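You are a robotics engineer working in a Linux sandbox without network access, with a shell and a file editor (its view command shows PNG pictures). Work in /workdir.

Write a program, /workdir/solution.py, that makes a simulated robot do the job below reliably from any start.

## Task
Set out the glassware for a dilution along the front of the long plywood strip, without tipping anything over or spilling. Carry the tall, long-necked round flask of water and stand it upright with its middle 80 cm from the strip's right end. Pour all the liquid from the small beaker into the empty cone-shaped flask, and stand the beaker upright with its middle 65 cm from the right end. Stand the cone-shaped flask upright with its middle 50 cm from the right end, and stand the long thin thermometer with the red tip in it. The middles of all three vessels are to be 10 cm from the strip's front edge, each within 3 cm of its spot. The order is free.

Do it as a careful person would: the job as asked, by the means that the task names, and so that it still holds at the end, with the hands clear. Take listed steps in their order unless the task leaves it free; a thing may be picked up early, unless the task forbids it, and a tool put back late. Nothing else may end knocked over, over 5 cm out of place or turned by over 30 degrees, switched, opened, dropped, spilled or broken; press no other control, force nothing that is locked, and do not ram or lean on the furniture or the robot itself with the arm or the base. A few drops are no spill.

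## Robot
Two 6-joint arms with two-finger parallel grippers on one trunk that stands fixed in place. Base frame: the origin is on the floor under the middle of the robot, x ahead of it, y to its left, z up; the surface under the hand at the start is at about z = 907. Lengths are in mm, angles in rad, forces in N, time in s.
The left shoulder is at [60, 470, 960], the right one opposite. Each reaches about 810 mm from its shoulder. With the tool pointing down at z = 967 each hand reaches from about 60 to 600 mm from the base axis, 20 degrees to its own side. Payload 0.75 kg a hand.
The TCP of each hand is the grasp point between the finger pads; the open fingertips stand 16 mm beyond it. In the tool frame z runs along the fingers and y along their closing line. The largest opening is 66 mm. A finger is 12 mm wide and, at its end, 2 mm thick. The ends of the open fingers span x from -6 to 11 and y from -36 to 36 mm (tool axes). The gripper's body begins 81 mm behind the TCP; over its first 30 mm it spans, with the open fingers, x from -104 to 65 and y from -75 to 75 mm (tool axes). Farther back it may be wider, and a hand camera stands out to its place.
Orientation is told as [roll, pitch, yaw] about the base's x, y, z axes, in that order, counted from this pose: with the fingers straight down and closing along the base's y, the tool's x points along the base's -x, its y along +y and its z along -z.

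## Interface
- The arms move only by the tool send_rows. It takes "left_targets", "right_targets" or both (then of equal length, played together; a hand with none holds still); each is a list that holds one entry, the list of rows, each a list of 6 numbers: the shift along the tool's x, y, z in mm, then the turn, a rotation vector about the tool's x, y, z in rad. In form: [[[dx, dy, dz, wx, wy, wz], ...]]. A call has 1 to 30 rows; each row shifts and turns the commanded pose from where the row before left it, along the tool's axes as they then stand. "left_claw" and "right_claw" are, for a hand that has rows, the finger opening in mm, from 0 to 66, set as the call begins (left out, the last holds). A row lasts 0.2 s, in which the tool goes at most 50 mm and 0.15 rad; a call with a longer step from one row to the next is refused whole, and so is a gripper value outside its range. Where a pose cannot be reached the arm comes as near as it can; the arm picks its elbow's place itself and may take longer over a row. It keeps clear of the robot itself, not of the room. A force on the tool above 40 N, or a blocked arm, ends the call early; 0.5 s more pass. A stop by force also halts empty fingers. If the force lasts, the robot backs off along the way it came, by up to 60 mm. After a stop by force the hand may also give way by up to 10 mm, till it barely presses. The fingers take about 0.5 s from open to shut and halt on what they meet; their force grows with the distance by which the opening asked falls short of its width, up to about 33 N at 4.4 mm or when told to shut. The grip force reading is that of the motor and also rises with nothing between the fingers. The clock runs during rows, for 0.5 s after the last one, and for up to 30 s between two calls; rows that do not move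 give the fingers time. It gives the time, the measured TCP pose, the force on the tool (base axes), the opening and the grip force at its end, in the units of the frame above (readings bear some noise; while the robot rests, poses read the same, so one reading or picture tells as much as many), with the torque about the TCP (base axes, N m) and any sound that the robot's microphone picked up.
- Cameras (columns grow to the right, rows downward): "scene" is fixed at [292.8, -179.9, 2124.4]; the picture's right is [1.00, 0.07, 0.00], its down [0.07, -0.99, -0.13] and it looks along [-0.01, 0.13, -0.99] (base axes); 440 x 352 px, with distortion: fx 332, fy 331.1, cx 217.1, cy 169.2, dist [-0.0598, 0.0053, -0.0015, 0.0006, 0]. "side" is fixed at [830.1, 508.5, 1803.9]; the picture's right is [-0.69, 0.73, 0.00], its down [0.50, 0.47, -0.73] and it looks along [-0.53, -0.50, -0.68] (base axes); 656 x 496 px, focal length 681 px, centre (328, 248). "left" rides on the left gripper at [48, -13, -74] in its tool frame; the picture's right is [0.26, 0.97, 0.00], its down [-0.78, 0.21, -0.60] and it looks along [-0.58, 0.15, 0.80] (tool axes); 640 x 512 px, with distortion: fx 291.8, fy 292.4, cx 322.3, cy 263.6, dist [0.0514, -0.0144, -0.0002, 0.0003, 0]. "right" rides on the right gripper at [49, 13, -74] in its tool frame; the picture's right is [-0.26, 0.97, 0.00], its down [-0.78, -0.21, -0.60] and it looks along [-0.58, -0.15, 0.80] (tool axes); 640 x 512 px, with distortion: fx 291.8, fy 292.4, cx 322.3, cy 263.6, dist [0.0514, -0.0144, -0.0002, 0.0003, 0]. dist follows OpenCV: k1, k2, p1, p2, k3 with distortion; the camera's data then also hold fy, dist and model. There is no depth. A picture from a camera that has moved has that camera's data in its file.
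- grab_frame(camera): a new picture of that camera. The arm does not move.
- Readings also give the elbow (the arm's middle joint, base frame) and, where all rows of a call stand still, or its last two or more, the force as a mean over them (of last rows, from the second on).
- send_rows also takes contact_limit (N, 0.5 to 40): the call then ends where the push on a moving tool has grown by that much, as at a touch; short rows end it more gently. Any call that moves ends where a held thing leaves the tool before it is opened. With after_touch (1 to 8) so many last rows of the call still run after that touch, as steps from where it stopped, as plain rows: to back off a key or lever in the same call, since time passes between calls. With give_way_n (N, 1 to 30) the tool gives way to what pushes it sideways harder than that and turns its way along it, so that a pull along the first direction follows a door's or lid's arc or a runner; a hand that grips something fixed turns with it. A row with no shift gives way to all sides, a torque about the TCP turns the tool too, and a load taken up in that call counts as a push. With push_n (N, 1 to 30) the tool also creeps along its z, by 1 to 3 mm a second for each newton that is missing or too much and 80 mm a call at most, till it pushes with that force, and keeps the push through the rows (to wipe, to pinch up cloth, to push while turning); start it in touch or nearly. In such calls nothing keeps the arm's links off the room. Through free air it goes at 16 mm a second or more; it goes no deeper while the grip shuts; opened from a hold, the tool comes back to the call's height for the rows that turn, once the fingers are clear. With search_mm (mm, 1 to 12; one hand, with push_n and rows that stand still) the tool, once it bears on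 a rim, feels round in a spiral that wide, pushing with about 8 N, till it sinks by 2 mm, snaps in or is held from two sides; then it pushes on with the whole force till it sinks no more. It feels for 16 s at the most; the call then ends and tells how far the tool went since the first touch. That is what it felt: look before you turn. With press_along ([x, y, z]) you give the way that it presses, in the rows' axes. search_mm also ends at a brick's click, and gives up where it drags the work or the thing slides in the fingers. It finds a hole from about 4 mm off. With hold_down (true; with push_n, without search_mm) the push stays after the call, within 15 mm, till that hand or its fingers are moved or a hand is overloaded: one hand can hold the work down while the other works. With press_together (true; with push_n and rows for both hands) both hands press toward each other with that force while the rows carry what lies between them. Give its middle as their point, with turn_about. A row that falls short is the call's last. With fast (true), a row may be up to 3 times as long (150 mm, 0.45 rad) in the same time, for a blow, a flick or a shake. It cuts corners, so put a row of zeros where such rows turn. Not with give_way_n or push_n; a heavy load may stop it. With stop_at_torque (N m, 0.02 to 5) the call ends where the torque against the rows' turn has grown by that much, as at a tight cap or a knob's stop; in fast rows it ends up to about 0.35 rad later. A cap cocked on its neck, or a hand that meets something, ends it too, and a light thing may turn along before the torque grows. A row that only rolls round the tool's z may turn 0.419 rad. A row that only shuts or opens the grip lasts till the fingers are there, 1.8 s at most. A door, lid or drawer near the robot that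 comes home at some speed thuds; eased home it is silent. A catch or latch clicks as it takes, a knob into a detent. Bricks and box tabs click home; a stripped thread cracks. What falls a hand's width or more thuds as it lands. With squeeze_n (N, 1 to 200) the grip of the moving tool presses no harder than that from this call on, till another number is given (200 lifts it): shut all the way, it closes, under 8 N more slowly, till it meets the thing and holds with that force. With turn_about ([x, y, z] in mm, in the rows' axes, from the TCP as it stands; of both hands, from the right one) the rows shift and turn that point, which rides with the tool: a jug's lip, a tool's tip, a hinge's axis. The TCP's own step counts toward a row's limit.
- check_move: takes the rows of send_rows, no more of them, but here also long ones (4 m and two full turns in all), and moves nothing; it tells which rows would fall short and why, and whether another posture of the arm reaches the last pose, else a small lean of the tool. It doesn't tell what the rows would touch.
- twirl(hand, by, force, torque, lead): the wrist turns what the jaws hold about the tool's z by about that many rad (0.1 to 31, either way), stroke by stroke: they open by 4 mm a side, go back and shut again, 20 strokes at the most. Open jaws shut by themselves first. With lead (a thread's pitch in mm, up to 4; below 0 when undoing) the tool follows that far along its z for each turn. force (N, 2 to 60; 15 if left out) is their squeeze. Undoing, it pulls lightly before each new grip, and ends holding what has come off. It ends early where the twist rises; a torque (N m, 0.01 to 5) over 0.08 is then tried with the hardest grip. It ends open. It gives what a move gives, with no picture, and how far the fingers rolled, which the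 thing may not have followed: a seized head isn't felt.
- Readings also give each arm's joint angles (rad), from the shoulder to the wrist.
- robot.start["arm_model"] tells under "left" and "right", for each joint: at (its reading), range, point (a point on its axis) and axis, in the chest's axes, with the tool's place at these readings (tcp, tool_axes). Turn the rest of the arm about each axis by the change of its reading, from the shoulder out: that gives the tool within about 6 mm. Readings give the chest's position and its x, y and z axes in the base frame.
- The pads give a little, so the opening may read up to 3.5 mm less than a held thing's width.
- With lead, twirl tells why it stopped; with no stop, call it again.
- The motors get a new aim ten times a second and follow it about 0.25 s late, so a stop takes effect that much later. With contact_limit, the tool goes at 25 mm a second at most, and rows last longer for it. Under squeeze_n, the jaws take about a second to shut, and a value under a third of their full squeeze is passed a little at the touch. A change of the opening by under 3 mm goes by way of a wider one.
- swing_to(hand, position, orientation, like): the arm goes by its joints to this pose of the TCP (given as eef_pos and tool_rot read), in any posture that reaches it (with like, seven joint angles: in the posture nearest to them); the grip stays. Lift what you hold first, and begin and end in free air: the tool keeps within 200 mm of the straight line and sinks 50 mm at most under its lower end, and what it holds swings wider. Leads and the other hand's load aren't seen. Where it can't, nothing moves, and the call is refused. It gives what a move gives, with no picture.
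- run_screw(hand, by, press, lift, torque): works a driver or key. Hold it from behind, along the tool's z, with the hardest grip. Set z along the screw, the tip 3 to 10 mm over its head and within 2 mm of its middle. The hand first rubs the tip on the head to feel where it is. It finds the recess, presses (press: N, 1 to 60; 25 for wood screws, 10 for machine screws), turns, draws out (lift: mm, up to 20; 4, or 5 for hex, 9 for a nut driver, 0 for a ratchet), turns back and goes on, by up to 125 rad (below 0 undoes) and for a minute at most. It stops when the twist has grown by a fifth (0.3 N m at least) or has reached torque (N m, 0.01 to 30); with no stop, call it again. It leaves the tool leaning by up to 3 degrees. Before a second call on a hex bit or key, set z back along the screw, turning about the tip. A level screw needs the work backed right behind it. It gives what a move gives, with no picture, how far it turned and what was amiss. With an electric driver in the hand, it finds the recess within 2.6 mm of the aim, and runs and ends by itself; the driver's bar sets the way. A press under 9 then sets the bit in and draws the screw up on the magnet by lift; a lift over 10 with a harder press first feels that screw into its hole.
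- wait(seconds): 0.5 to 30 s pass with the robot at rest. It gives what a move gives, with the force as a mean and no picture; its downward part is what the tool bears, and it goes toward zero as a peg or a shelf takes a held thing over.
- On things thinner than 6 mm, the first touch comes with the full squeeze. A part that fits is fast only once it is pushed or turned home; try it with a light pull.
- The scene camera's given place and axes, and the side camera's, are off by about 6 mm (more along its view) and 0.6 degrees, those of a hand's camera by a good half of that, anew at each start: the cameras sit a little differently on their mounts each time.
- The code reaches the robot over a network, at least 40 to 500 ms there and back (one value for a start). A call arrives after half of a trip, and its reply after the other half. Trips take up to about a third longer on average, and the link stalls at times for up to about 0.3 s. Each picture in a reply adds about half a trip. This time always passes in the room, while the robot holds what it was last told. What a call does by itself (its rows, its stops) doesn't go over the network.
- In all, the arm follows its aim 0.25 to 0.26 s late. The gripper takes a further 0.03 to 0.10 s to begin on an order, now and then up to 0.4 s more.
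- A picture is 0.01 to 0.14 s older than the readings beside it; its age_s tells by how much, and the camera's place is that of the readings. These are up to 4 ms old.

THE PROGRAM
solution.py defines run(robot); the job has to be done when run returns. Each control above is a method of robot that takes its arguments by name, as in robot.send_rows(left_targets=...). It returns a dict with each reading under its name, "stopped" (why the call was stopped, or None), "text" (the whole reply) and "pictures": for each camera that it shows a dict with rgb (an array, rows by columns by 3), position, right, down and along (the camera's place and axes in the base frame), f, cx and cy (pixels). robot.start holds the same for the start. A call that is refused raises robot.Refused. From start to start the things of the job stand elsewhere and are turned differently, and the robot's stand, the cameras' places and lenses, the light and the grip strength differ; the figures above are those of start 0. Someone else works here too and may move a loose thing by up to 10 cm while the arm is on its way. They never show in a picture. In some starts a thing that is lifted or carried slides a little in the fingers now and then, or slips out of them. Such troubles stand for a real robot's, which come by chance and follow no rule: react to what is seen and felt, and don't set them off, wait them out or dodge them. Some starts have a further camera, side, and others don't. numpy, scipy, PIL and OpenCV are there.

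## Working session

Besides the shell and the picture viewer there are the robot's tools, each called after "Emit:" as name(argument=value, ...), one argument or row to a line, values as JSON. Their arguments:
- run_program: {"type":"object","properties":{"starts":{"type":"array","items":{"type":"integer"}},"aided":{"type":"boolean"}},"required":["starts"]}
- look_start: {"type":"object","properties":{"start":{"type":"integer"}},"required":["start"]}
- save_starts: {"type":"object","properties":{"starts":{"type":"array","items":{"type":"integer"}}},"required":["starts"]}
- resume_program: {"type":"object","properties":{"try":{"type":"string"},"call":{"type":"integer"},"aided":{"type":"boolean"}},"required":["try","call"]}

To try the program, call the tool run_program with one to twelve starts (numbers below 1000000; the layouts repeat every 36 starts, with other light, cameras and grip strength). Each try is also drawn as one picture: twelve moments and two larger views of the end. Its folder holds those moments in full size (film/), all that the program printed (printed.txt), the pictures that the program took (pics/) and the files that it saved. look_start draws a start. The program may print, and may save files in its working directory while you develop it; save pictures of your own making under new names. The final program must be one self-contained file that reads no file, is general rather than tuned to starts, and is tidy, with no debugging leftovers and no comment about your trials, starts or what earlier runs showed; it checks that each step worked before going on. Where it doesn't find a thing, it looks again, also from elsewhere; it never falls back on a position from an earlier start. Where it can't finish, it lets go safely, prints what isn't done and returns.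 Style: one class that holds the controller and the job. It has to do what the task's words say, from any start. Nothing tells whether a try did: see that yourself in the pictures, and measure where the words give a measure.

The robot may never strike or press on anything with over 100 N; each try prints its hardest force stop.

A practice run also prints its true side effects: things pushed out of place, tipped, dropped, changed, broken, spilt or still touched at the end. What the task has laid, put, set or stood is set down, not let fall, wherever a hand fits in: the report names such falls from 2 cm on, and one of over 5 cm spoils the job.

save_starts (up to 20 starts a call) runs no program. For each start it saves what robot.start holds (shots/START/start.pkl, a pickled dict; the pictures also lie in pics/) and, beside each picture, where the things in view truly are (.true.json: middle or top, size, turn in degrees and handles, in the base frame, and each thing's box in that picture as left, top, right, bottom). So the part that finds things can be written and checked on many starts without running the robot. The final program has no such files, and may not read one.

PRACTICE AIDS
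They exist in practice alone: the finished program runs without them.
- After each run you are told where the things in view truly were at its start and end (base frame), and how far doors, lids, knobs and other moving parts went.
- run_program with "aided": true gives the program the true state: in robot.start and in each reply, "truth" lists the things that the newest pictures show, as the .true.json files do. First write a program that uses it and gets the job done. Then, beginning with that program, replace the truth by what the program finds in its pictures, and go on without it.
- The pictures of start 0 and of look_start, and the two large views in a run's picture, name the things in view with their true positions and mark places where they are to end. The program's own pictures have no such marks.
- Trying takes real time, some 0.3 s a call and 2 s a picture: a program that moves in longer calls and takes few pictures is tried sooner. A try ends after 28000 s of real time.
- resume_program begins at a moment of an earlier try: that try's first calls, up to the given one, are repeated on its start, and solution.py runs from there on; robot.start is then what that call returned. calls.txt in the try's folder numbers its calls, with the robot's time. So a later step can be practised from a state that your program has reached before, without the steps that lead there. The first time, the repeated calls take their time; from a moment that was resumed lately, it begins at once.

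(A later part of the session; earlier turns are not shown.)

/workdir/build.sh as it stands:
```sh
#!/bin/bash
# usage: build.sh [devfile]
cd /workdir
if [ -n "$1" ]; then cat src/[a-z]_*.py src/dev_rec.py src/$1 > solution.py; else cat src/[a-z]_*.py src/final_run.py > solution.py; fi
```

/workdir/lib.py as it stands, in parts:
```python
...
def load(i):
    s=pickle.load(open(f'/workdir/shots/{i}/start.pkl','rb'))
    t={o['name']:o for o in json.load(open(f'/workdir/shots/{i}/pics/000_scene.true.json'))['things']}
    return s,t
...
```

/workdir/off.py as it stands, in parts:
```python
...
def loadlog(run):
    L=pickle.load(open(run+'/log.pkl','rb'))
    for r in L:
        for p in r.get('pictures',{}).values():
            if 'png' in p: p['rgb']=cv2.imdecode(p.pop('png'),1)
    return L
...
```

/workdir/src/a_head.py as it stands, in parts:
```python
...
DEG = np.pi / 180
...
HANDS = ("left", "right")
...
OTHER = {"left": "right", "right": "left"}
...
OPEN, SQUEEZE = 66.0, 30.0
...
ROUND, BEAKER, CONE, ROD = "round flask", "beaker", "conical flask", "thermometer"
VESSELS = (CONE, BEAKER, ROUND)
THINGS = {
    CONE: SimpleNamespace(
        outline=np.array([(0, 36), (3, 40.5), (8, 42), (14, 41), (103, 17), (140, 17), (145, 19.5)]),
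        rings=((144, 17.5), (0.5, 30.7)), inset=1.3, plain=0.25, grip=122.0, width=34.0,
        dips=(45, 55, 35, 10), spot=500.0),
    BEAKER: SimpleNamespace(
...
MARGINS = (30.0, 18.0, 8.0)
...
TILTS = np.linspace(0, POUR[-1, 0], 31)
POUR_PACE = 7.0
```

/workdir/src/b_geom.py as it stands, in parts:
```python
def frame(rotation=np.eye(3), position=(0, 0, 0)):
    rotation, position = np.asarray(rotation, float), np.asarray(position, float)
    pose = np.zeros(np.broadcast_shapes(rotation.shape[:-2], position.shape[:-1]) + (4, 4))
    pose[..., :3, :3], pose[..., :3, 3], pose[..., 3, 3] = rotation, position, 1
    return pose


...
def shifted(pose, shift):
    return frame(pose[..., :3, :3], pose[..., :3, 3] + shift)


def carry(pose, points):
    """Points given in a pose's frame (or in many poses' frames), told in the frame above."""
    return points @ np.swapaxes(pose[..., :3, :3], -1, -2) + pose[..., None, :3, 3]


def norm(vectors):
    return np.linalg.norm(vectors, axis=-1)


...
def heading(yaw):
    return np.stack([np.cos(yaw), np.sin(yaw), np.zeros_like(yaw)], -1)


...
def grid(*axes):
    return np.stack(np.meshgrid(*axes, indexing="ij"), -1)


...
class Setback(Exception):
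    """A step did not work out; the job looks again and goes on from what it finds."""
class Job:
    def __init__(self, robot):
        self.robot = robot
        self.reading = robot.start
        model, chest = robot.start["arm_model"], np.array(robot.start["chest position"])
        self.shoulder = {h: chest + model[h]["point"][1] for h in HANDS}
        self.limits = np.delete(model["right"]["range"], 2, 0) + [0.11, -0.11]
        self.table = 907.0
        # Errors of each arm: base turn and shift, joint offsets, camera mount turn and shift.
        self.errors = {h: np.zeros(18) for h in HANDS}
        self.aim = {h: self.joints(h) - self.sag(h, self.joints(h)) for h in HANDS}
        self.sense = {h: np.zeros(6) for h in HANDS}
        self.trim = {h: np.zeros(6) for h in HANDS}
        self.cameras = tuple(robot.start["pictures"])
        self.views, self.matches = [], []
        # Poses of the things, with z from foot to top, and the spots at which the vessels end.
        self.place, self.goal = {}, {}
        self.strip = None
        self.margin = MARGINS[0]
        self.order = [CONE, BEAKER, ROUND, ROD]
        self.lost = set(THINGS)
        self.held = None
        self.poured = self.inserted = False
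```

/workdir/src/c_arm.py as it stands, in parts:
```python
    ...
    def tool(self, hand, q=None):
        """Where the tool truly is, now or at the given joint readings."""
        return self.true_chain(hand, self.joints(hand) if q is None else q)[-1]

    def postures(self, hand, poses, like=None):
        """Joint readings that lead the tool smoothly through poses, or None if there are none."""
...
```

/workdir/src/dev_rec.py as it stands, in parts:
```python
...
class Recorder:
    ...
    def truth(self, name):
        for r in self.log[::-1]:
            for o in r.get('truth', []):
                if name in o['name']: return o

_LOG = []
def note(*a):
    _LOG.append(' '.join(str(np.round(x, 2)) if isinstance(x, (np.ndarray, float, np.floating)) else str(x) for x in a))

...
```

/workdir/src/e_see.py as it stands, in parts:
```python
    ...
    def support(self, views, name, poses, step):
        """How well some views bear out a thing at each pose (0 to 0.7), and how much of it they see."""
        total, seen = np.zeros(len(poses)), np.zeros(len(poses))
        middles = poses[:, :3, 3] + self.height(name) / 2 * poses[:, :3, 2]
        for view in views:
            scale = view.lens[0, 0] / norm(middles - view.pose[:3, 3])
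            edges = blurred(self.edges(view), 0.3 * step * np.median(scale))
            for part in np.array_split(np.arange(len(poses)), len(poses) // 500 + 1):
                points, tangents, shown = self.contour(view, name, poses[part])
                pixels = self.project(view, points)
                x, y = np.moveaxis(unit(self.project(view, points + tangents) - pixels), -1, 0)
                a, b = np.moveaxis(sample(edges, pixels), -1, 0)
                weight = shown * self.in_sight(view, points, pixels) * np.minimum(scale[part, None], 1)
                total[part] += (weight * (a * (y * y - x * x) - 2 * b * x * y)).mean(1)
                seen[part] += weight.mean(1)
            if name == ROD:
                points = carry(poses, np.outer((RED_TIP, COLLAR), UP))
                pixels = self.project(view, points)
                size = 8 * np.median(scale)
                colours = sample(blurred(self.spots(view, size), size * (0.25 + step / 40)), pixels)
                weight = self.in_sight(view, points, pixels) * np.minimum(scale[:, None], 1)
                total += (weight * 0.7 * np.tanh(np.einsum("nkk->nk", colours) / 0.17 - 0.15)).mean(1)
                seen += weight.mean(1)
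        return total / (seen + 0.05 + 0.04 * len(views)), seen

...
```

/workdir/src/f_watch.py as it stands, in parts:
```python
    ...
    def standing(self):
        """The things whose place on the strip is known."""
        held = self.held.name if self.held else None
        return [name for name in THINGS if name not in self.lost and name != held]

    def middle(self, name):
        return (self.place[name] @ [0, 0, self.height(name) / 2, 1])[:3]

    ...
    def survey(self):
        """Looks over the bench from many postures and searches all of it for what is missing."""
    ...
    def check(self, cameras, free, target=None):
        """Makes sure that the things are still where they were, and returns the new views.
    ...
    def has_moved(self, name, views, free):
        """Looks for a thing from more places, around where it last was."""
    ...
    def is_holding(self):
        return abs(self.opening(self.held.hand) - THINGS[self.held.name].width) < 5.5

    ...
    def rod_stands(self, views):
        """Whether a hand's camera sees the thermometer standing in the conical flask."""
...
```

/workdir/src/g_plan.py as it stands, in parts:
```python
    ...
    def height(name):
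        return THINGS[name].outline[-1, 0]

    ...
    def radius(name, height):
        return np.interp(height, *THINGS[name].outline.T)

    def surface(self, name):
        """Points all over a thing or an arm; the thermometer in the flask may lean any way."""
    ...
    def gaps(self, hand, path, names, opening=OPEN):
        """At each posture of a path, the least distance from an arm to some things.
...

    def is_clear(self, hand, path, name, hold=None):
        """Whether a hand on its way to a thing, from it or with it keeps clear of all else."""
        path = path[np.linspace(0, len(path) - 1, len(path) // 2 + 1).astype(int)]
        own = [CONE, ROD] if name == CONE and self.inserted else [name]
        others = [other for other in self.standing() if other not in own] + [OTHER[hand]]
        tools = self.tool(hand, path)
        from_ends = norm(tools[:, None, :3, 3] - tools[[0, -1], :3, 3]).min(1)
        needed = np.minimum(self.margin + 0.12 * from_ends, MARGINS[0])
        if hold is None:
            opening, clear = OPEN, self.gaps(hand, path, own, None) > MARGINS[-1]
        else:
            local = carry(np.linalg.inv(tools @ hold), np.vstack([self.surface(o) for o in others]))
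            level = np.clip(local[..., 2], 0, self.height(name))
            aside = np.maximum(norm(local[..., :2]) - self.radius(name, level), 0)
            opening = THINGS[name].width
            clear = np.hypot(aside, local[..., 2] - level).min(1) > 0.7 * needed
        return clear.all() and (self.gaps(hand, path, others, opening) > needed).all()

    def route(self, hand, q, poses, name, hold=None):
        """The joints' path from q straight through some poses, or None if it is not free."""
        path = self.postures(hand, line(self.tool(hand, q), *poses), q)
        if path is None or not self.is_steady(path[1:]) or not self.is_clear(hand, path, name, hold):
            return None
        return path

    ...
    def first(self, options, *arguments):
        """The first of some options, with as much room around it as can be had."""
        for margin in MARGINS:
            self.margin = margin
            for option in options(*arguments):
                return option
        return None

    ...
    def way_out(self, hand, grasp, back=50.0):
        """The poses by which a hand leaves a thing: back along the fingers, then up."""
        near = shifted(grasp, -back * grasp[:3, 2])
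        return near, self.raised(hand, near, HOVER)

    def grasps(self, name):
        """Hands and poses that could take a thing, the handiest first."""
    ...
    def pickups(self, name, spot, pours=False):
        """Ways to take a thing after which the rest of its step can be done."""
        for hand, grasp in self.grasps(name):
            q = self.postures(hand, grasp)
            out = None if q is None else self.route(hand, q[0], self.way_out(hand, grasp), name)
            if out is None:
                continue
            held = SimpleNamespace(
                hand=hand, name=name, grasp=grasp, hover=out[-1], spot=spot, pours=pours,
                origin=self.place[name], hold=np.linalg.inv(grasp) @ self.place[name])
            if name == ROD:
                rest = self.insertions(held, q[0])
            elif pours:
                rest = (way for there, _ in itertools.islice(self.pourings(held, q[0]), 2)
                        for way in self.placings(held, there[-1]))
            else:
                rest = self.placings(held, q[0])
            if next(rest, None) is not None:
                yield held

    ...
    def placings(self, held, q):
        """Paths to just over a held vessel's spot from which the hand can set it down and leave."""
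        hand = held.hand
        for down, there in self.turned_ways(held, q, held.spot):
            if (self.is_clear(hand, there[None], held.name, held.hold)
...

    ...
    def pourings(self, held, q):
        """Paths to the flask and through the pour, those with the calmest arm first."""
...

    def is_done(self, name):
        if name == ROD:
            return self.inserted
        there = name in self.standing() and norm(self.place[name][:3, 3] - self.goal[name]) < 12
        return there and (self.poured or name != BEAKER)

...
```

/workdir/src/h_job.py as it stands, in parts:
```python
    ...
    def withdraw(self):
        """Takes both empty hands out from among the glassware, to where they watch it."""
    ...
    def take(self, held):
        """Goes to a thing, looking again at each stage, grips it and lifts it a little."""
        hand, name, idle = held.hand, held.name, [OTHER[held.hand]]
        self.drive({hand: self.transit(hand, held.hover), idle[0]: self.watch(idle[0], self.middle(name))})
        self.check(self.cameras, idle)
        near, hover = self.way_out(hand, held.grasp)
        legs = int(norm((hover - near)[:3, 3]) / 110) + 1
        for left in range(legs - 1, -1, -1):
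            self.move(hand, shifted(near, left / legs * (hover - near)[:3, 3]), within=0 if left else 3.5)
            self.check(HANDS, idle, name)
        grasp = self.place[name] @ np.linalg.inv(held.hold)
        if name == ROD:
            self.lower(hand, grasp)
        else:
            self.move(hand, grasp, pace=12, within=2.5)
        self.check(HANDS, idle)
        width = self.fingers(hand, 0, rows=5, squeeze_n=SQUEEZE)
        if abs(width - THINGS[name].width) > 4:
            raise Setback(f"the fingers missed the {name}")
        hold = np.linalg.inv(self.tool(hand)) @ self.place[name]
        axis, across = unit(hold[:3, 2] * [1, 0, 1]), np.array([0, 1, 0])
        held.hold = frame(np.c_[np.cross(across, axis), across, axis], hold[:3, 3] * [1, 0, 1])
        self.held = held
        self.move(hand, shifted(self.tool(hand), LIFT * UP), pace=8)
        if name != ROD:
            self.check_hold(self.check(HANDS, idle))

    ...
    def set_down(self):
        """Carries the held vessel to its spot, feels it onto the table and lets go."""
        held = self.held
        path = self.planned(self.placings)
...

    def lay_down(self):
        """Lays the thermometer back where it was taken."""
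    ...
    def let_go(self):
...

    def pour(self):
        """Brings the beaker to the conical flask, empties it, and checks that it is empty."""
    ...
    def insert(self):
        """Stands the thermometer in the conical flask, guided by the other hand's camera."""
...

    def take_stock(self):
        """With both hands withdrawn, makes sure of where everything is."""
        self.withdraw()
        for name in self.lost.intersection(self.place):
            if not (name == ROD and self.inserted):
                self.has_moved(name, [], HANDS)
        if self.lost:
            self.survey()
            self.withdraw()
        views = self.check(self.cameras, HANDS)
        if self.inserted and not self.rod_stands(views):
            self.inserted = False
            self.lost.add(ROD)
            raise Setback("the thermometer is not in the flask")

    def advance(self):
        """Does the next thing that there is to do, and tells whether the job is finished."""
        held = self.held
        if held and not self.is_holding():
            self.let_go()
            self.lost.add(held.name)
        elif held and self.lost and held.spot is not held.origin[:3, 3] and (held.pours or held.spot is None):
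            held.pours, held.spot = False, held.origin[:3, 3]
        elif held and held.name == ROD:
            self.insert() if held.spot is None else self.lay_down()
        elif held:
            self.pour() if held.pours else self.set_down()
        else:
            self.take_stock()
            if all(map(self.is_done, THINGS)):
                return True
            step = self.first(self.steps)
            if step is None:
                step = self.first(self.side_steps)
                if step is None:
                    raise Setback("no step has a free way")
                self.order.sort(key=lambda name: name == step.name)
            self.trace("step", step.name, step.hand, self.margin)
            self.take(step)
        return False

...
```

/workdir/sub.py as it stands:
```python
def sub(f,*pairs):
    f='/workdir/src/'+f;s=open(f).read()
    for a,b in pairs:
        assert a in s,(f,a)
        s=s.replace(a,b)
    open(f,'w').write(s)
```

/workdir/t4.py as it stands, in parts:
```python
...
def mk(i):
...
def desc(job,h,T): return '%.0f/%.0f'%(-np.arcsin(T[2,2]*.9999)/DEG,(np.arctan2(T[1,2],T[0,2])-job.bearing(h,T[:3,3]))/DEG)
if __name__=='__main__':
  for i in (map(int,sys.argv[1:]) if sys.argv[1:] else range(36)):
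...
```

View /workdir/start0/pics/000_side.png

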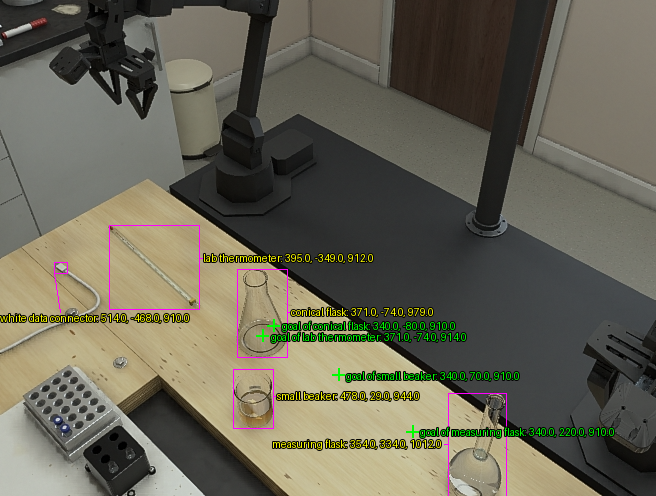

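```bash
cd /workdir && cat > t10.py <<'E'
from t4 import *
for i in range(36):
    job=mk(i);g=job.goal[BEAKER]
    print(i,g[:2].round(),*[f'{n[0]}{(job.middle(n)-g)[:2].round().astype(int)}' for n in THINGS], round(np.arctan2(*job.place[ROD][1::-1,2])/DEG), 'side' in job.cameras)
E
python3 t10.py; python3 - <<'E'
import lib
s,t=lib.load(0)
for k,v in t.items(): print(k,v.get('centre',v.get('top')),v.get('size'))
E
```

```text
0 [338.  77.] c[  33 -151] b[140 -48] r[ 16 257] t[  57 -426] 87 True
1 [388.  27.] c[ 119 -206] b[-19 -19] r[-31 302] t[  18 -431] -155 True
2 [338.  77.] c[  84 -201] b[ 34 -35] r[-29 296] t[  98 -445] -94 True
3 [388.  77.] c[ 117 -180] b[ 47 -15] r[146 348] t[  25 -376] 134 True
4 [338.  27.] c[ -13 -221] b[ 56 -75] r[-12 205] t[  51 -446] 105 True
5 [388. 127.] c[  31 -207] b[ 32 -93] r[-27 185] t[  10 -422] -62 True
6 [338. 127.] c[  91 -130] b[ -7 -59] r[108  99] t[ -27 -387] 85 True
7 [388. 127.] c[  32 -201] b[111  26] r[141 199] t[ 138 -288] -97 True
8 [438.  77.] c[ 121 -207] b[ 47 -76] r[154 245] t[  58 -424] 68 True
9 [338.  77.] c[  16 -159] b[156 -60] r[-26 199] t[  52 -426] -87 True
10 [388.  27.] c[ 141 -283] b[104 -74] r[ 88 236] t[ -19 -396] -69 True
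11 [388.  77.] c[  46 -176] b[65  6] r[-46 241] t[  64 -433] 63 True
12 [388.  27.] c[  20 -107] b[-5 53] r[ 94 307] t[ -31 -385] 80 True
13 [338.  77.] c[  -9 -144] b[129 -18] r[109 348] t[ 127 -324] -170 True
14 [338.  77.] c[ 148 -191] b[104  37] r[ 69 335] t[ 138 -465] 95 True
15 [338.  77.] c[  57 -202] b[159  62] r[ 88 354] t[  79 -446] 103 True
16 [338.  77.] c[  -4 -180] b[ 73 -65] r[152 261] t[  11 -387] -36 True
17 [388. 127.] c[ 110 -210] b[109  84] r[115 198] t[  60 -455] 95 True
18 [438. 177.] c[ 133 -192] b[121  47] r[ 46 160] t[ -30 -403] -128 True
19 [388. 127.] c[ 145 -169] b[-5 72] r[152 163] t[  18 -342] 179 True
20 [338.  77.] c[  22 -242] b[ 31 -13] r[-32 276] t[  20 -439] 143 True
21 [338.  77.] c[ 102 -197] b[168  30] r[ 24 310] t[ -57 -364] -94 True
22 [338.  77.] c[  59 -149] b[26 64] r[112 258] t[ 128 -314] 28 True
23 [338.  77.] c[ 124 -131] b[-24 -11] r[ 27 187] t[  35 -371] -144 True
24 [338.  77.] c[  26 -148] b[ 31 -12] r[ 65 261] t[ 152 -363] 11 True
25 [388. 127.] c[  46 -131] b[56 64] r[-34 198] t[  14 -396] 7 True
26 [338.  77.] c[  53 -278] b[ 62 -77] r[ 95 143] t[ 115 -391] -177 True
27 [338.  77.] c[  33 -217] b[81 -9] r[-19 244] t[  10 -384] -4 True
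28 [388. 127.] c[  88 -154] b[140  32] r[-28 227] t[ -12 -400] 110 True
29 [338. 127.] c[  22 -248] b[-32  -8] r[118 282] t[  43 -443] 51 True
30 [338. 127.] c[  16 -134] b[30 35] r[ 27 279] t[ 135 -308] -92 True
31 [438.  77.] c[  80 -264] b[ -4 -95] r[104 261] t[ -15 -404] -92 True
32 [388. 227.] c[  23 -271] b[41 -1] r[ 74 150] t[   4 -459] 40 True
33 [338.  77.] c[  33 -176] b[148  72] r[116 312] t[  54 -354] -14 True
34 [338.  77.] c[ 146 -172] b[ 19 -17] r[ 49 134] t[  32 -405] -81 True
35 [338.  77.] c[  26 -175] b[ 68 -50] r[ 40 281] t[  72 -407] -107 True
small beaker [478.0, 29.0, 944.0] [57.0, 56.0, 73.0]
conical flask [371.0, -74.0, 979.0] [84.0, 84.0, 145.0]
plywood front strip [371.0, 65.0, 907.0] [1240.0, 252.0]
measuring flask [354.0, 334.0, 1012.0] [71.0, 71.0, 210.0]
lab thermometer [395.0, -349.0, 912.0] [300.0, 11.0, 11.0]
white data connector [514.0, -468.0, 910.0] [28.0, 12.0, 7.0]
paper label [651.0, 455.0, 921.0] [64.0, 58.0, 0.0]
```

```bash
cd /workdir && python3 - <<'E'
from sub import sub
s=open('src/g_plan.py').read()
i=s.index("    def is_done(self, name):")
s=s[:i]+'''    def is_placed(self, name):
        return name in self.standing() and norm(self.place[name][:3, 3] - self.goal[name]) < 12

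    def undone(self):
        """The things with which something is still to be done, in their best order."""
        done = {name: self.is_placed(name) for name in VESSELS} | {ROD: self.inserted}
        return [name for name in (BEAKER, CONE, ROUND, ROD)
                if not done[name] or (name == BEAKER and not self.poured)]

    def next_steps(self):
        name = self.undone()[0]
        return self.pickups(name, self.goal.get(name), name == BEAKER and not self.poured)

    def steps(self, moves):
        """Ways to do the next step of the job, or one of some moves that makes room for it."""
        yield from self.next_steps()
        for name, spot in moves:
            origin, self.place[name] = self.place[name], frame(position=spot)
            helps = next(self.next_steps(), None) is not None
            self.place[name] = origin
            if helps:
                yield from self.pickups(name, spot)

    def moves_aside(self):
        """Each vessel with the nearest spots at which it would be out of the way."""
        spots = carry(self.strip, grid((70, 150, 230), np.arange(200, 1100, 60), 0).reshape(-1, 3))
        for name in sorted(VESSELS, key=self.is_placed):
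            taken = np.vstack([self.surface(other) for other in THINGS if other != name]
                              + [self.goal[other] for other in VESSELS if other != name])
            room = norm((spots[:, None] - taken)[..., :2]).min(1)
            way = norm(spots - self.place[name][:3, 3])
            for k in [k for k in way.argsort() if room[k] > 120 and way[k] > 70][:4]:
                yield name, spots[k]

    def choose_step(self):
        """The next pickup; vessels are set aside only where nothing else helps."""
        onward = [(name, self.goal[name]) for name in VESSELS if not self.is_placed(name)]
        for moves in (onward, list(self.moves_aside())):
            step = self.first(self.steps, moves)
            for move in moves:
                step = step or self.first(self.pickups, *move)
            if step:
                return step
        raise Setback("no step has a free way")
'''
open('src/g_plan.py','w').write(s)
sub('b_geom.py',("        self.order = [CONE, BEAKER, ROUND, ROD]\n",""))
sub('h_job.py',('''            if all(map(self.is_done, THINGS)):
                return True
            step = self.first(self.steps)
            if step is None:
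                step = self.first(self.side_steps)
                if step is None:
                    raise Setback("no step has a free way")
                self.order.sort(key=lambda name: name == step.name)
''','''            if not self.undone():
                return True
            step = self.choose_step()
'''))
s=open('t4.py').read()
i=s.index("if __name__")
s=s[:i]+'''def displace(job,rng):
    n=list(THINGS)[rng.integers(4)]
    for _ in range(100):
        p=shifted(job.place[n],rng.uniform(40,100)*heading(np.array(rng.uniform(0,7))));o=job.place[n];job.place[n]=p
        x=(job.middle(n)-job.strip[:3,3])[0]
        g=min(norm(job.surface(n)[:,None]-job.surface(m)).min() for m in THINGS if m!=n)
        if 45<x<265 and g>20: return n
        job.place[n]=o
if __name__=='__main__':
  for i in (map(int,sys.argv[1:]) if sys.argv[1:] else range(36)):
    job=mk(i%36);out=[];t=time.time()
    if i>=36: out.append('mv '+displace(job,np.random.default_rng(i))[0])
    while job.undone() and len(out)<9:
        try: H=job.choose_step()
        except Setback: out.append('FAIL');break
        m=job.margin;q=job.postures(H.hand,H.grasp)[0];o=f'{H.name[:1]} {H.hand[0]} m{m:.0f} '+desc(job,H.hand,H.grasp)
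        if H.name==ROD:
            p=job.first(job.insertions,H,q);job.inserted=True
        else:
            if H.pours:
                th,tip=job.first(job.pourings,H,q);q=th[-1];job.poured=True;o+=' pour '+desc(job,H.hand,job.tool(H.hand,q))+' %.1f'%norm(np.diff(tip,axis=0)).sum()
            if H.spot is not job.goal[H.name]: o='PARK '+o
            p=job.first(job.placings,H,q);job.place[H.name]=frame(position=H.spot)
        out.append(o+' > '+desc(job,H.hand,job.tool(H.hand,p[-1])))
    print(i,'%.0fs'%(time.time()-t),' | '.join(out),flush=True)
'''
open('t4.py','w').write(s)
E
./build.sh; export OMP_NUM_THREADS=1 OPENBLAS_NUM_THREADS=1; (timeout 550 python3 t4.py $(seq 0 17) > tmp/a.txt 2>&1 & timeout 550 python3 t4.py $(seq 18 35) > tmp/b.txt 2>&1; wait); cat tmp/a.txt tmp/b.txt
```

```text
0 0s b l m30 40/20 pour 40/30 2.5 > 40/64 | c r m30 45/-0 > 45/-3 | r l m30 45/0 > 45/4 | t r m30 89/60 > 0/66
1 4s b l m30 40/-20 > 40/-23 | b r m30 40/-20 pour 40/-54 2.5 > 40/-44 | c r m30 45/0 > 45/-2 | r l m30 45/0 > 45/4 | t r m30 89/-163 > 0/-60
2 1s b r m30 40/-20 pour 40/-52 2.7 > 40/-36 | c r m30 45/0 > 45/1 | r l m30 45/0 > 45/-4 | t r m30 89/-102 > -0/-68
3 0s b r m30 40/-20 pour 40/-50 2.5 > 40/-48 | c r m30 45/0 > 45/1 | r l m30 45/0 > 45/-5 | t r m30 89/101 > -0/59
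4 0s b r m30 40/-60 pour 40/-68 2.9 > 40/-57 | c r m30 45/0 > 45/-29 | r l m30 45/0 > 45/29 | t r m30 89/88 > 0/70
5 0s b l m30 40/20 pour 40/34 2.3 > 40/76 | c r m30 45/0 > 45/6 | r l m30 45/0 > 45/39 | t r m30 89/-82 > -0/-55
6 1s b r m30 40/-40 pour 40/-49 2.4 > 40/-54 | c r m30 45/0 > 45/6 | r l m30 45/0 > 45/2 | t r m30 89/40 > 0/63
7 0s b l m30 40/20 pour 40/37 2.3 > 40/90 | c r m30 45/0 > 45/6 | r l m30 45/0 > 45/1 | t r m30 89/-126 > 0/-55
8 0s b r m30 40/-20 pour 40/-39 2.5 > 40/-27 | c r m30 45/0 > 45/-0 | r l m30 45/0 > 45/5 | t r m30 89/48 > 0/63
9 0s b l m30 40/20 pour 40/-33 2.4 > 40/76 | c r m30 45/-0 > 45/-2 | r l m30 45/-0 > 45/40 | t r m30 89/-99 > 0/-68
10 0s b r m30 40/-20 pour 40/-58 2.5 > 40/-56 | c r m30 45/-0 > 45/2 | r l m30 45/0 > 45/3 | t r m30 89/-78 > -0/-72
11 1s b r m30 40/-20 pour 40/-56 2.5 > 40/-36 | c r m30 45/0 > 45/-6 | r l m30 45/-0 > 45/44 | t r m30 89/42 > 0/71
12 3s c r m30 45/0 > 45/2 | b r m30 40/-20 pour 40/-54 2.7 > 40/-41 | r l m30 45/-0 > 45/-0 | t r m30 89/52 > -0/75
13 0s b l m30 40/-20 pour 40/-47 2.4 > 40/-71 | r l m30 45/0 > 45/-1 | t r m30 89/-201 > 0/65
14 0s b r m30 40/0 pour 40/-65 2.4 > 40/-54 | c r m30 45/0 > 45/-3 | r l m30 45/0 > 45/-4 | t r m30 89/77 > -0/78
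15 1s c r m30 45/0 > 45/3 | b l m30 40/-20 pour 40/-39 2.5 > 40/-74 | r l m30 45/0 > 45/-1 | t r m30 89/80 > 0/66
16 0s b l m30 40/-20 pour 40/-40 2.4 > 40/-90 | c r m30 45/0 > 45/-2 | r l m30 45/0 > 45/0 | t r m30 89/-58 > 0/-68
17 1s c r m30 45/0 > 45/-0 | b l m30 40/40 pour 40/51 2.4 > 40/68 | r l m30 45/0 > 45/0 | t r m30 89/68 > 0/55
18 1s c r m30 45/0 > 45/1 | b l m30 40/60 pour 40/56 2.4 > 40/60 | r l m30 45/0 > 45/3 | t r m30 89/-161 > 0/-41
19 1s c r m30 45/0 > 45/0 | b l m30 40/-20 pour 40/-49 2.4 > 40/70 | r l m30 45/0 > 45/-2 | t r m30 89/138 > 0/55
20 0s b r m30 40/-20 pour 40/-66 2.8 > 40/-47 | c r m30 45/0 > 45/2 | r l m30 45/0 > 45/-8 | t r m30 89/115 > -0/66
21 1s c r m30 45/0 > 45/-0 | b l m30 40/-20 pour 40/-41 2.5 > 40/-76 | r l m30 45/0 > 45/2 | t r m30 89/-125 > 0/-56
22 0s b l m30 40/-20 pour 40/-29 2.5 > 40/83 | c r m30 45/0 > 45/-5 | r l m30 45/0 > 45/-2 | t r m30 89/-2 > -0/78
23 46s c r m30 45/0 > 45/3 | r l m30 45/0 > 45/-5 | PARK b l m30 40/20 > 40/-69 | b l m30 48/-80 pour 48/-43 2.4 > 48/30 | t r m30 89/-172 > -0/54
24 0s b l m30 40/-20 pour 40/-45 2.4 > 40/-30 | c r m30 45/0 > 45/-2 | r l m30 45/0 > 45/-4 | t r m30 89/-11 > -0/78
25 0s b l m30 40/40 pour 40/-37 2.5 > 40/74 | c r m30 45/0 > 45/-2 | r l m30 45/0 > 45/40 | t r m30 89/-21 > 0/-55
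26 0s b r m30 40/-20 pour 40/-65 2.8 > 40/-41 | c r m30 45/-0 > 45/-4 | r l m30 45/0 > 45/-5 | t r m30 89/-201 > -0/66
27 0s b r m30 40/-20 pour 40/-58 2.7 > 40/-39 | c r m30 45/0 > 45/4 | r l m30 45/0 > 45/35 | t r m30 89/-29 > 0/-68
28 0s b l m30 40/20 pour 40/45 2.4 > 40/93 | c r m30 45/0 > 45/5 | r l m30 45/-0 > 45/21 | t r m30 89/71 > 0/55
29 0s b l m30 40/20 pour 40/-40 2.2 > 40/-80 | c r m30 45/-0 > 45/3 | r l m30 45/0 > 45/2 | t r m30 89/22 > 0/63
30 0s b l m30 40/-20 pour 40/-52 2.5 > 40/70 | c r m30 45/0 > 45/-1 | r l m30 45/0 > 45/-1 | t r m30 89/-122 > 0/-59
31 0s b r m30 40/-20 pour 40/-59 2.5 > 40/-49 | c r m30 45/0 > 45/-3 | r l m30 45/0 > 45/-7 | t r m30 89/-106 > -0/-59
32 0s b l m30 40/20 pour 40/39 2.4 > 40/83 | c r m30 45/0 > 45/-21 | r l m30 45/0 > 45/3 | t r m30 89/4 > 0/38
33 0s b l m30 40/-20 pour 40/-40 2.3 > 40/-74 | c r m30 45/0 > 45/-5 | r l m30 45/-0 > 45/-6 | t r m30 89/-39 > 0/-68
34 0s b r m30 40/-20 pour 40/-58 2.4 > 40/-58 | c r m30 45/0 > 45/-2 | r l m30 45/0 > 45/3 | t r m30 89/-97 > 0/-68
35 0s b l m30 40/-20 pour 40/-30 2.5 > 40/-41 | c r m30 45/0 > 45/-4 | r l m30 45/-0 > 45/-2 | t r m30 89/-122 > 0/-68
```

```bash
cd /workdir && cat > t11.py <<'E'
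from t4 import *
job=mk(23);job.place[CONE]=frame(position=job.goal[CONE]);print(job.limits)
for hand,grasp in job.grasps(BEAKER):
    q=job.postures(hand,grasp)
    if q is None: continue
    out=job.route(hand,q[0],job.way_out(hand,grasp),BEAKER)
    held=SimpleNamespace(hand=hand,name=BEAKER,hold=np.linalg.inv(grasp)@job.place[BEAKER],spot=job.goal[BEAKER])
    P=list(job.pourings(held,q[0]))
    print(hand,desc(job,hand,grasp),q[0],out is not None,len(P),[next(job.placings(held,t[-1]),None) is not None for t,_ in P[:3]])
E
python3 t11.py
```

```text
[[-2.94  2.94]
 [-1.71  1.11]
 [ 0.14  3.  ]
 [-2.94  2.94]
 [-1.72  2.09]
 [-2.94  2.94]]
left 40/-20 [-0.85  0.14  2.09 -1.33  0.39  1.65] False 5 [False, False, False]
left 40/20 [-1.16  0.14  2.09  1.33  0.39 -1.65] True 4 [False, False, False]
left 48/0 [-1.01  0.12  2.04  0.    0.25 -0.  ] False 0 []
left 40/-40 [-0.74  0.24  1.95 -1.16  0.75  1.79] False 0 []
left 40/40 [-1.28  0.24  1.95  1.16  0.75 -1.79] True 5 [False, False, False]
left 48/-20 [-0.88  0.15  2.   -0.8   0.44  1.12] False 0 []
left 48/20 [-1.14  0.15  2.    0.8   0.44 -1.12] True 2 [False, False]
left 40/-60 [-0.69  0.37  1.74 -1.01  1.09  1.89] False 0 []
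left 40/60 [-1.33  0.37  1.74  1.01  1.09 -1.89] True 4 [False, False, False]
left 48/-40 [-0.78  0.23  1.88 -0.89  0.75  1.51] False 0 []
left 48/40 [-1.23  0.23  1.88  0.89  0.75 -1.51] True 0 []
left 40/-80 [-0.69  0.53  1.47 -0.88  1.4   2.  ] False 0 []
left 40/80 [-1.33  0.53  1.47  0.88  1.4  -2.  ] True 4 [False, False, False]
left 48/-60 [-0.73  0.35  1.69 -0.84  1.06  1.74] False 0 []
left 48/60 [-1.28  0.35  1.69  0.84  1.06 -1.74] True 2 [False, False]
left 48/-80 [-0.73  0.49  1.46 -0.75  1.36  1.91] False 0 []
left 48/80 [-1.29  0.49  1.46  0.75  1.36 -1.91] True 1 [False]
right 40/0 [ 1.13  0.42  1.65 -0.    0.19  0.  ] False 0 []
right 40/-20 [ 1.24  0.46  1.59 -0.94  0.44  1.2 ] False 0 []
right 40/20 [ 1.01  0.46  1.59  0.94  0.44 -1.2 ] False 0 []
right 48/0 [ 1.13  0.45  1.53  0.    0.42 -0.  ] False 0 []
right 40/-40 [ 1.33  0.56  1.41 -0.98  0.81  1.48] True 22 [False, False, False]
right 40/40 [ 0.92  0.56  1.41  0.98  0.81 -1.48] False 0 []
right 48/-20 [ 1.23  0.48  1.48 -0.56  0.57  0.83] False 0 []
right 48/20 [ 1.03  0.48  1.48  0.56  0.57 -0.83] False 0 []
right 40/-60 [ 1.38  0.73  1.11 -0.92  1.19  1.61] True 17 [False, False, False]
right 40/60 [ 0.88  0.73  1.11  0.92  1.19 -1.61] False 0 []
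right 48/-40 [ 1.3   0.58  1.32 -0.73  0.87  1.25] True 14 [False, False, False]
right 48/40 [ 0.95  0.58  1.32  0.73  0.87 -1.25] False 0 []
right 40/-80 [ 1.39  1.02  0.57 -0.87  1.63  1.64] False 0 []
right 40/80 [ 0.87  1.02  0.57  0.87  1.63 -1.64] False 0 []
right 48/-60 [ 1.34  0.73  1.04 -0.75  1.22  1.48] True 11 [False, False, False]
right 48/60 [ 0.91  0.73  1.04  0.75  1.22 -1.48] False 0 []
```

```bash
cd /workdir && python3 - <<'E'
from sub import sub
sub('g_plan.py',('''        own = [CONE, ROD] if name == CONE and self.inserted else [name]
        others = [other for other in self.standing() if other not in own] + [OTHER[hand]]
''','''        others = [other for other in self.standing() + [OTHER[hand]] if other not in self.load(name)]
'''),('''        if hold is None:
            opening, clear = OPEN, self.gaps(hand, path, own, None) > MARGINS[-1]
        else:
            local = carry(np.linalg.inv(tools @ hold), np.vstack([self.surface(o) for o in others]))
            level = np.clip(local[..., 2], 0, self.height(name))
            aside = np.maximum(norm(local[..., :2]) - self.radius(name, level), 0)
            opening = THINGS[name].width
            clear = np.hypot(aside, local[..., 2] - level).min(1) > 0.7 * needed
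        return clear.all() and (self.gaps(hand, path, others, opening) > needed).all()
''','''        if hold is not None:
            local = carry(np.linalg.inv(tools @ hold), np.vstack([self.surface(o) for o in others]))
            level = np.clip(local[..., 2], 0, self.height(name))
            aside = np.maximum(norm(local[..., :2]) - self.radius(name, level), 0)
            if (np.hypot(aside, local[..., 2] - level).min(1) < 0.7 * needed).any():
                return False
        return (self.gaps(hand, path, others, OPEN if hold is None else THINGS[name].width) > needed).all()
'''),('''    def is_clear(self''','''    def load(self, name):
        """All that is lifted with a thing."""
        return [CONE, ROD] if name == CONE and self.inserted else [name]

    def is_clear(self'''),
('''            if out is None:
                continue''','''            if out is None or self.gaps(hand, out, self.load(name), None).min() < MARGINS[-1]:
                continue'''))
E
./build.sh; export OMP_NUM_THREADS=1 OPENBLAS_NUM_THREADS=1; (timeout 560 python3 t4.py $(seq 0 2 143) > tmp/a.txt 2>&1 & timeout 560 python3 t4.py $(seq 1 2 143) > tmp/b.txt 2>&1; wait); wc -l tmp/a.txt tmp/b.txt;  cat tmp/a.txt tmp/b.txt | grep -E "PARK|FAIL|m18|m8|Error| [0-9][0-9]+s"
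```

```text
   72 tmp/a.txt
   72 tmp/b.txt
  144 total
66 31s mv t | b l m30 40/-20 pour 40/-52 2.5 > 40/-86 | c r m18 45/0 > 45/-1 | r l m30 45/0 > 45/-1 | t r m30 89/-126 > 0/-59
93 34s mv t | b l m30 40/-20 > 40/-40 | b r m30 40/-20 pour 40/-58 2.5 > 40/-44 | r l m30 45/0 > 45/2 | PARK b l m30 40/40 > 40/31 | b l m30 40/40 > 40/61 | PARK b l m30 40/40 > 40/31 | b l m30 40/40 > 40/61 | PARK b l m30 40/40 > 40/31
```

```bash
cd /workdir && python3 - <<'E'
from sub import sub
sub('g_plan.py',('''        for moves in (onward, list(self.moves_aside())):
            step = self.first(self.steps, moves)
            for move in moves:
                step = step or self.first(self.pickups, *move)
            if step:
                return step
        raise Setback("no step has a free way")
''','''        step = self.first(self.steps, onward)
        for move in onward + [(ROD, None)] * (self.poured and not self.inserted):
            step = step or self.first(self.pickups, *move)
        step = step or self.first(self.steps, list(self.moves_aside()))
        if step is None:
            raise Setback("no step has a free way")
        return step
'''))
sub('e_see.py',("0.3 * step * np.median(scale)","np.hypot(0.3 * step, 0.8) * np.median(scale)"))
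E
./build.sh; python3 t4.py 93 1 23; cat src/dev2.py; cat runs/007_start0/calls.txt | awk '{printf "%s; ", substr($0,1,50)}' | cut -c1-600
```

```text
TN = {ROUND: 'measuring', BEAKER: 'beaker', CONE: 'conical', ROD: 'thermometer'}
class Dev(Job):
    def drive(self, paths, pace=32.0, **o):
        super().drive(paths, pace, **o)
        for h, p in paths.items():
            note('  drive', len(self.robot.log) - 1, h, self.reading['t'], (self.tool(h) - self.tool(h, p[-1]))[:3, 3].round(1), (1000 * (self.joints(h) - p[-1])).round(), (1000*self.trim[h]).round(), self.reading[h+'_ft_force'], self.opening(h))
    def tell(self, name, *cams):
        for c in cams: self.look(c)
        t = self.robot.truth(TN[name]); note('TRUTH', len(self.robot.log) - 1, {k: v for k, v in t.items() if k not in ('box', 'size')})
    def truths(self):
        c = np.array(self.robot.truth('strip')['top'])
        for n in VESSELS:
            self.place[n] = frame(position=list(self.robot.truth(TN[n])['centre'][:2]) + [self.table])
            self.goal[n] = np.r_[c[:2] + [-33, THINGS[n].spot - 638], self.table]
        r = self.robot.truth('thermometer'); self.place[ROD] = frame(attitude(r['yaw'] * DEG, 0), np.array(r['centre']) - 150 * heading(r['yaw'] * DEG))
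    def rest(self, *hands):
        self.drive({h: joint_line(self.joints(h), self.mirrored(h, REST)) for h in hands})
    def watch(self, hand, point, dist, dip=40):
        for off in (0, 25, -25, 50, -50):
            R = attitude(self.bearing(hand, point) + off * DEG, dip * DEG)
            eye = point - dist * (R @ [-np.sin(0.3), 0, np.cos(0.3)])
            q = self.postures(hand, frame(R, eye - R @ [48, 0, -74]))
            if q is not None and q[0, 4] > 0.3 and self.gap(hand, joint_line(self.joints(hand), q[0]), self.boxes(OPEN), list(self.place)) > 20:
                self.drive({hand: joint_line(self.joints(hand), q[0])}); return
        note('no watch')
    def take(self, H):
        h = H.hand
        self.drive({h: joint_line(self.joints(h), H.hover)}); self.tell(H.name, h)
        self.move(h, self.way_out(H.grasp)[0], within=2); self.tell(H.name, h)
        if H.name == ROD:
            for dz in (10, 4, 1, -1, -3):
                self.move(h, shifted(H.grasp, dz * UP), pace=8)
            self.tell(H.name, h)
        else:
            self.move(h, H.grasp, pace=12, within=1.5); self.tell(H.name, h)
        note('width', self.fingers(h, 0, rows=6, squeeze_n=25), self.reading[h + '_gripper_force'])
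        self.tell(H.name, h)
        H.hold = np.linalg.inv(self.tool(h)) @ self.place[H.name]
        self.trim[h][:] = 0
        self.move(h, shifted(self.tool(h), LIFT * UP), pace=8, within=3); self.tell(H.name, h)
    def put(self, H):
        h = H.hand
        p = self.first(self.placings, H, self.joints(h)); self.drive({h: p}, 20); self.tell(H.name, h)
        over = self.tool(h, p[-1])
        for dz in (4, -2): self.move(h, shifted(over, (dz - LIFT) * UP), pace=6)
        self.tell(H.name, h)
        self.fingers(h, OPEN); self.tell(H.name, h)
        back, hover = self.way_out(self.tool(h))
        self.move(h, back, pace=12); self.tell(H.name, h)
        self.move(h, hover); self.tell(H.name, h)
        self.rest(h); self.truths()
    def run(self):
        self.survey(); self.truths(); self.rest(*HANDS)
        H = self.first(self.pickups, CONE, self.goal[CONE]); self.take(H); self.put(H)
        H = self.first(self.pickups, BEAKER, self.goal[BEAKER]); self.take(H)
        there, tip = self.first(self.pourings, H, self.joints(H.hand))
        other = HANDS[H.hand == 'left']
        self.watch(other, self.place[CONE][:3, 3] + 140 * UP, 300)
        self.drive({H.hand: there}, 20); self.tell(BEAKER, *HANDS)
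        for a, b, pace in ((0, 13, 14), (13, 17, 5), (17, 20, 4), (20, 23, 4), (23, 26, 5), (26, 31, 8)):
            self.drive({H.hand: tip[a:b]}, pace); self.tell(BEAKER, *HANDS); self.tell(CONE)
        self.reading = self.robot.wait(seconds=2); self.tell(BEAKER, other, 'side')
        self.drive({H.hand: tip[::-1]}, 14); self.tell(BEAKER, *HANDS); self.tell(CONE)
        self.poured = True; self.rest(other); self.put(H)
        H = self.first(self.pickups, ROUND, self.goal[ROUND]); self.take(H); self.put(H)
        H = self.first(self.pickups, ROD, None); self.take(H); h = H.hand
        p = self.first(self.insertions, H, self.joints(h)); self.drive({h: p}, 20)
        self.watch('left', self.place[CONE][:3, 3] + 200 * UP, 280, 25)
        self.tell(ROD, *HANDS)
        over = self.tool(h, p[-1])
        for dz in (30, 80, 186):
            self.move(h, shifted(over, -dz * UP), pace=10, within=2); self.tell(ROD, *HANDS)
        self.fingers(h, 16); self.tell(ROD, 'left')
        self.fingers(h, OPEN); self.tell(ROD, *HANDS)
        back, hover = self.way_out(self.tool(h))
        self.move(h, back, pace=12); self.tell(ROD, *HANDS)
        self.rest(*HANDS); self.tell(ROD, 'side', 'scene')
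1 2.0 s send_rows; 2 3.4 s wait; 3 3.8 s grab_frame; 4 4.5 s grab_frame; 5 9.5 s send_rows; 6 10.9 s wait; 7 11.3 s grab_frame; 8 12.0 s grab_frame; 9 17.0 s send_rows; 10 18.4 s wait; 11 18.8 s grab_frame; 12 19.4 s grab_frame; 13 25.6 s send_rows; 14 27.1 s wait; 15 27.4 s grab_frame; 16 28.2 s grab_frame; 17 33.5 s send_rows; 18 34.9 s wait; 19 35.3 s grab_frame; 20 36.1 s grab_frame; 21 39.3 s send_rows; 22 40.7 s wait; 23 41.1 s grab_frame; 24 41.7 s grab_frame; 25 44.9 s send_rows; 26 46.3 s wait; 27 46.7 s grab_frame; 28 47.4 s grab_frame; 29 53.0 s send_rows; 30 56.9 s send_rows; 31 57Traceback (most recent call last):
  File "/workdir/t4.py", line 26, in <module>
    try: H=job.choose_step()
           ~~~~~~~~~~~~~~~^^
  File "/workdir/solution.py", line 1037, in choose_step
    step = self.first(self.steps, onward)
  File "/workdir/solution.py", line 871, in first
    for option in options(*arguments):
                  ~~~~~~~^^^^^^^^^^^^
  File "/workdir/solution.py", line 1018, in steps
    helps = next(self.next_steps(), None) is not None
                 ~~~~~~~~~~~~~~~^^
  File "/workdir/solution.py", line 1010, in next_steps
    name = self.undone()[0]
           ~~~~~~~~~~~~~^^^
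IndexError: list index out of range
```

```bash
cd /workdir && python3 - <<'E'
from sub import sub
sub('g_plan.py',('''    def next_steps(self):
        name = self.undone()[0]
        return self.pickups(name, self.goal.get(name), name == BEAKER and not self.poured)

''',''),('''        yield from self.next_steps()
''','''        first = self.undone()[0]
        step = first, self.goal.get(first), first == BEAKER and not self.poured
        yield from self.pickups(*step)
'''),("next(self.next_steps(), None)","next(self.pickups(*step), None)"))
s=open('src/h_job.py').read()
i=s.index("    def take_stock(self):")
s=s[:i]+'''    def take_stock(self):
        """Makes sure of where everything is while both hands are withdrawn."""
        for name in self.lost.intersection(self.place):
            self.has_moved(name, [], HANDS)
        if self.lost:
            self.survey()
            self.withdraw()
        views = self.check(self.cameras, HANDS)
        if self.inserted and not self.rod_stands(views):
            self.inserted = False
            self.lost.add(ROD)
            raise Setback("the thermometer is not in the flask")

    def deliver(self, back):
        """Goes on with the held thing, or takes it back to where it was."""
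        held = self.held
        if back:
            held.pours, held.spot = False, held.origin[:3, 3]
        if not self.is_holding():
            self.let_go()
            self.lost.add(held.name)
        elif held.pours:
            self.pour()
        elif held.name != ROD:
            self.set_down()
        elif held.spot is None:
            self.insert()
        else:
            self.lay_down()

    def run(self):
        setbacks = 0
        for attempt in range(4 * PATIENCE):
            giving_up = setbacks >= PATIENCE or attempt >= 3 * PATIENCE
            try:
                if self.held:
                    self.deliver(back=giving_up or self.lost)
                    continue
                self.withdraw()
                if not giving_up:
                    self.take_stock()
                if giving_up or not self.undone():
                    break
                self.take(self.choose_step())
            except (Setback, self.robot.Refused) as setback:
                print(f"Setback: {setback}")
                self.trace("SETBACK", setback)
                setbacks += 1
        if not self.poured:
            print("Not done: the beaker is not emptied into the conical flask.")
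        for name in self.undone():
            print(f"Not done: the {name} does not stand where it should.")
        if not self.undone():
            print("The glassware is set out.")
'''
open('src/h_job.py','w').write(s)
sub('h_job.py',("""        hand, name, idle = held.hand, held.name, [OTHER[held.hand]]
""","""        hand, name, idle = held.hand, held.name, [OTHER[held.hand]]
        self.trace("STEP", name, hand, self.margin, held.pours)
"""))
sub('a_head.py',("POUR_PACE = 7.0\n","POUR_PACE = 7.0\n\n# How many setbacks the job takes before it gives up.\nPATIENCE = 16\n"))
open('src/dev4.py','w').write('''

TN = {ROUND: 'measuring', BEAKER: 'beaker', CONE: 'conical', ROD: 'thermometer'}
class Dev(Job):
    def trace(self, *a):
        note(len(self.robot.log) - 1, '%.0fs' % self.reading['t'], *a)
        if a[0] in ('check', 'hold', 'find') and a[1] in self.place and self.robot.truth(TN[a[1]]):
            t = self.robot.truth(TN[a[1]]); n = a[1]
            pose = self.tool(self.held.hand) @ self.held.hold if a[0] == 'hold' else self.place[n]
            _LOG[-1] += '   true-est %s' % (np.array(t['centre']) - (pose @ [0, 0, self.height(n) / 2, 1])[:3]).round(0)
        self.extra = getattr(self, 'extra', [])
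        self.extra.append(dict(call=len(self.robot.log) - 1, what=a[0], place=dict(self.place), goal=self.goal, strip=self.strip, lost=set(self.lost), poured=self.poured, inserted=self.inserted, held=self.held and dict(vars(self.held))))
    def drive(self, paths, pace=32.0):
        super().drive(paths, pace)
        for h, p in paths.items():
            note('      drive', len(self.robot.log) - 1, h, self.tool(h)[:3, 3].round(), (self.tool(h) - self.tool(h, p[-1]))[:3, 3].round(1), (1000*self.trim[h]).round(), self.reading[h+'_ft_force'], self.opening(h), self.reading.get('sound', ''))
''')
E
./build.sh; python3 t4.py 93 1 23; ./build.sh dev4.py; python3 -c "
from off import *
L=loadlog('runs/007_start0');print(L[40]['text']);print(set(k for r in L for k in r))"
```

```text
93 24s mv t | b l m30 40/-20 > 40/-40 | b r m30 40/-20 pour 40/-58 2.5 > 40/-44 | r l m30 45/0 > 45/2 | t r m30 89/-125 > -0/-56 | FAIL
1 0s b r m30 40/-20 pour 40/-54 2.5 > 40/-43 | c r m30 45/0 > 45/-2 | r l m30 45/0 > 45/4 | t r m30 89/-163 > 0/-60
23 1s b r m30 40/-20 pour 40/-47 2.5 > 40/-42 | c r m30 45/0 > 45/3 | r l m30 45/0 > 45/-5 | t r m30 89/-172 > -0/54
taken
{'right_grip_width', 'chest axes', 'right_mean force', 'left_mean force', 'left_moment', 'right_joint angles', "left joints allow a turn about the tool's z of", "right joints allow a turn about the tool's z of", 'left_ft_force', 'call', 'right_elbow', 'left_grip_width', 'left_elbow', 'left_tool_rot', 'truth', 'pictures', 'arm_model', 'left_joint angles', 'stopped', 'left_eef_pos', 'right_eef_pos', 'right_ft_force', 'chest position', 'left_gripper_force', 't', 'right_tool_rot', 'taken', 'right_moment', 'right_gripper_force', 'text'}
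```

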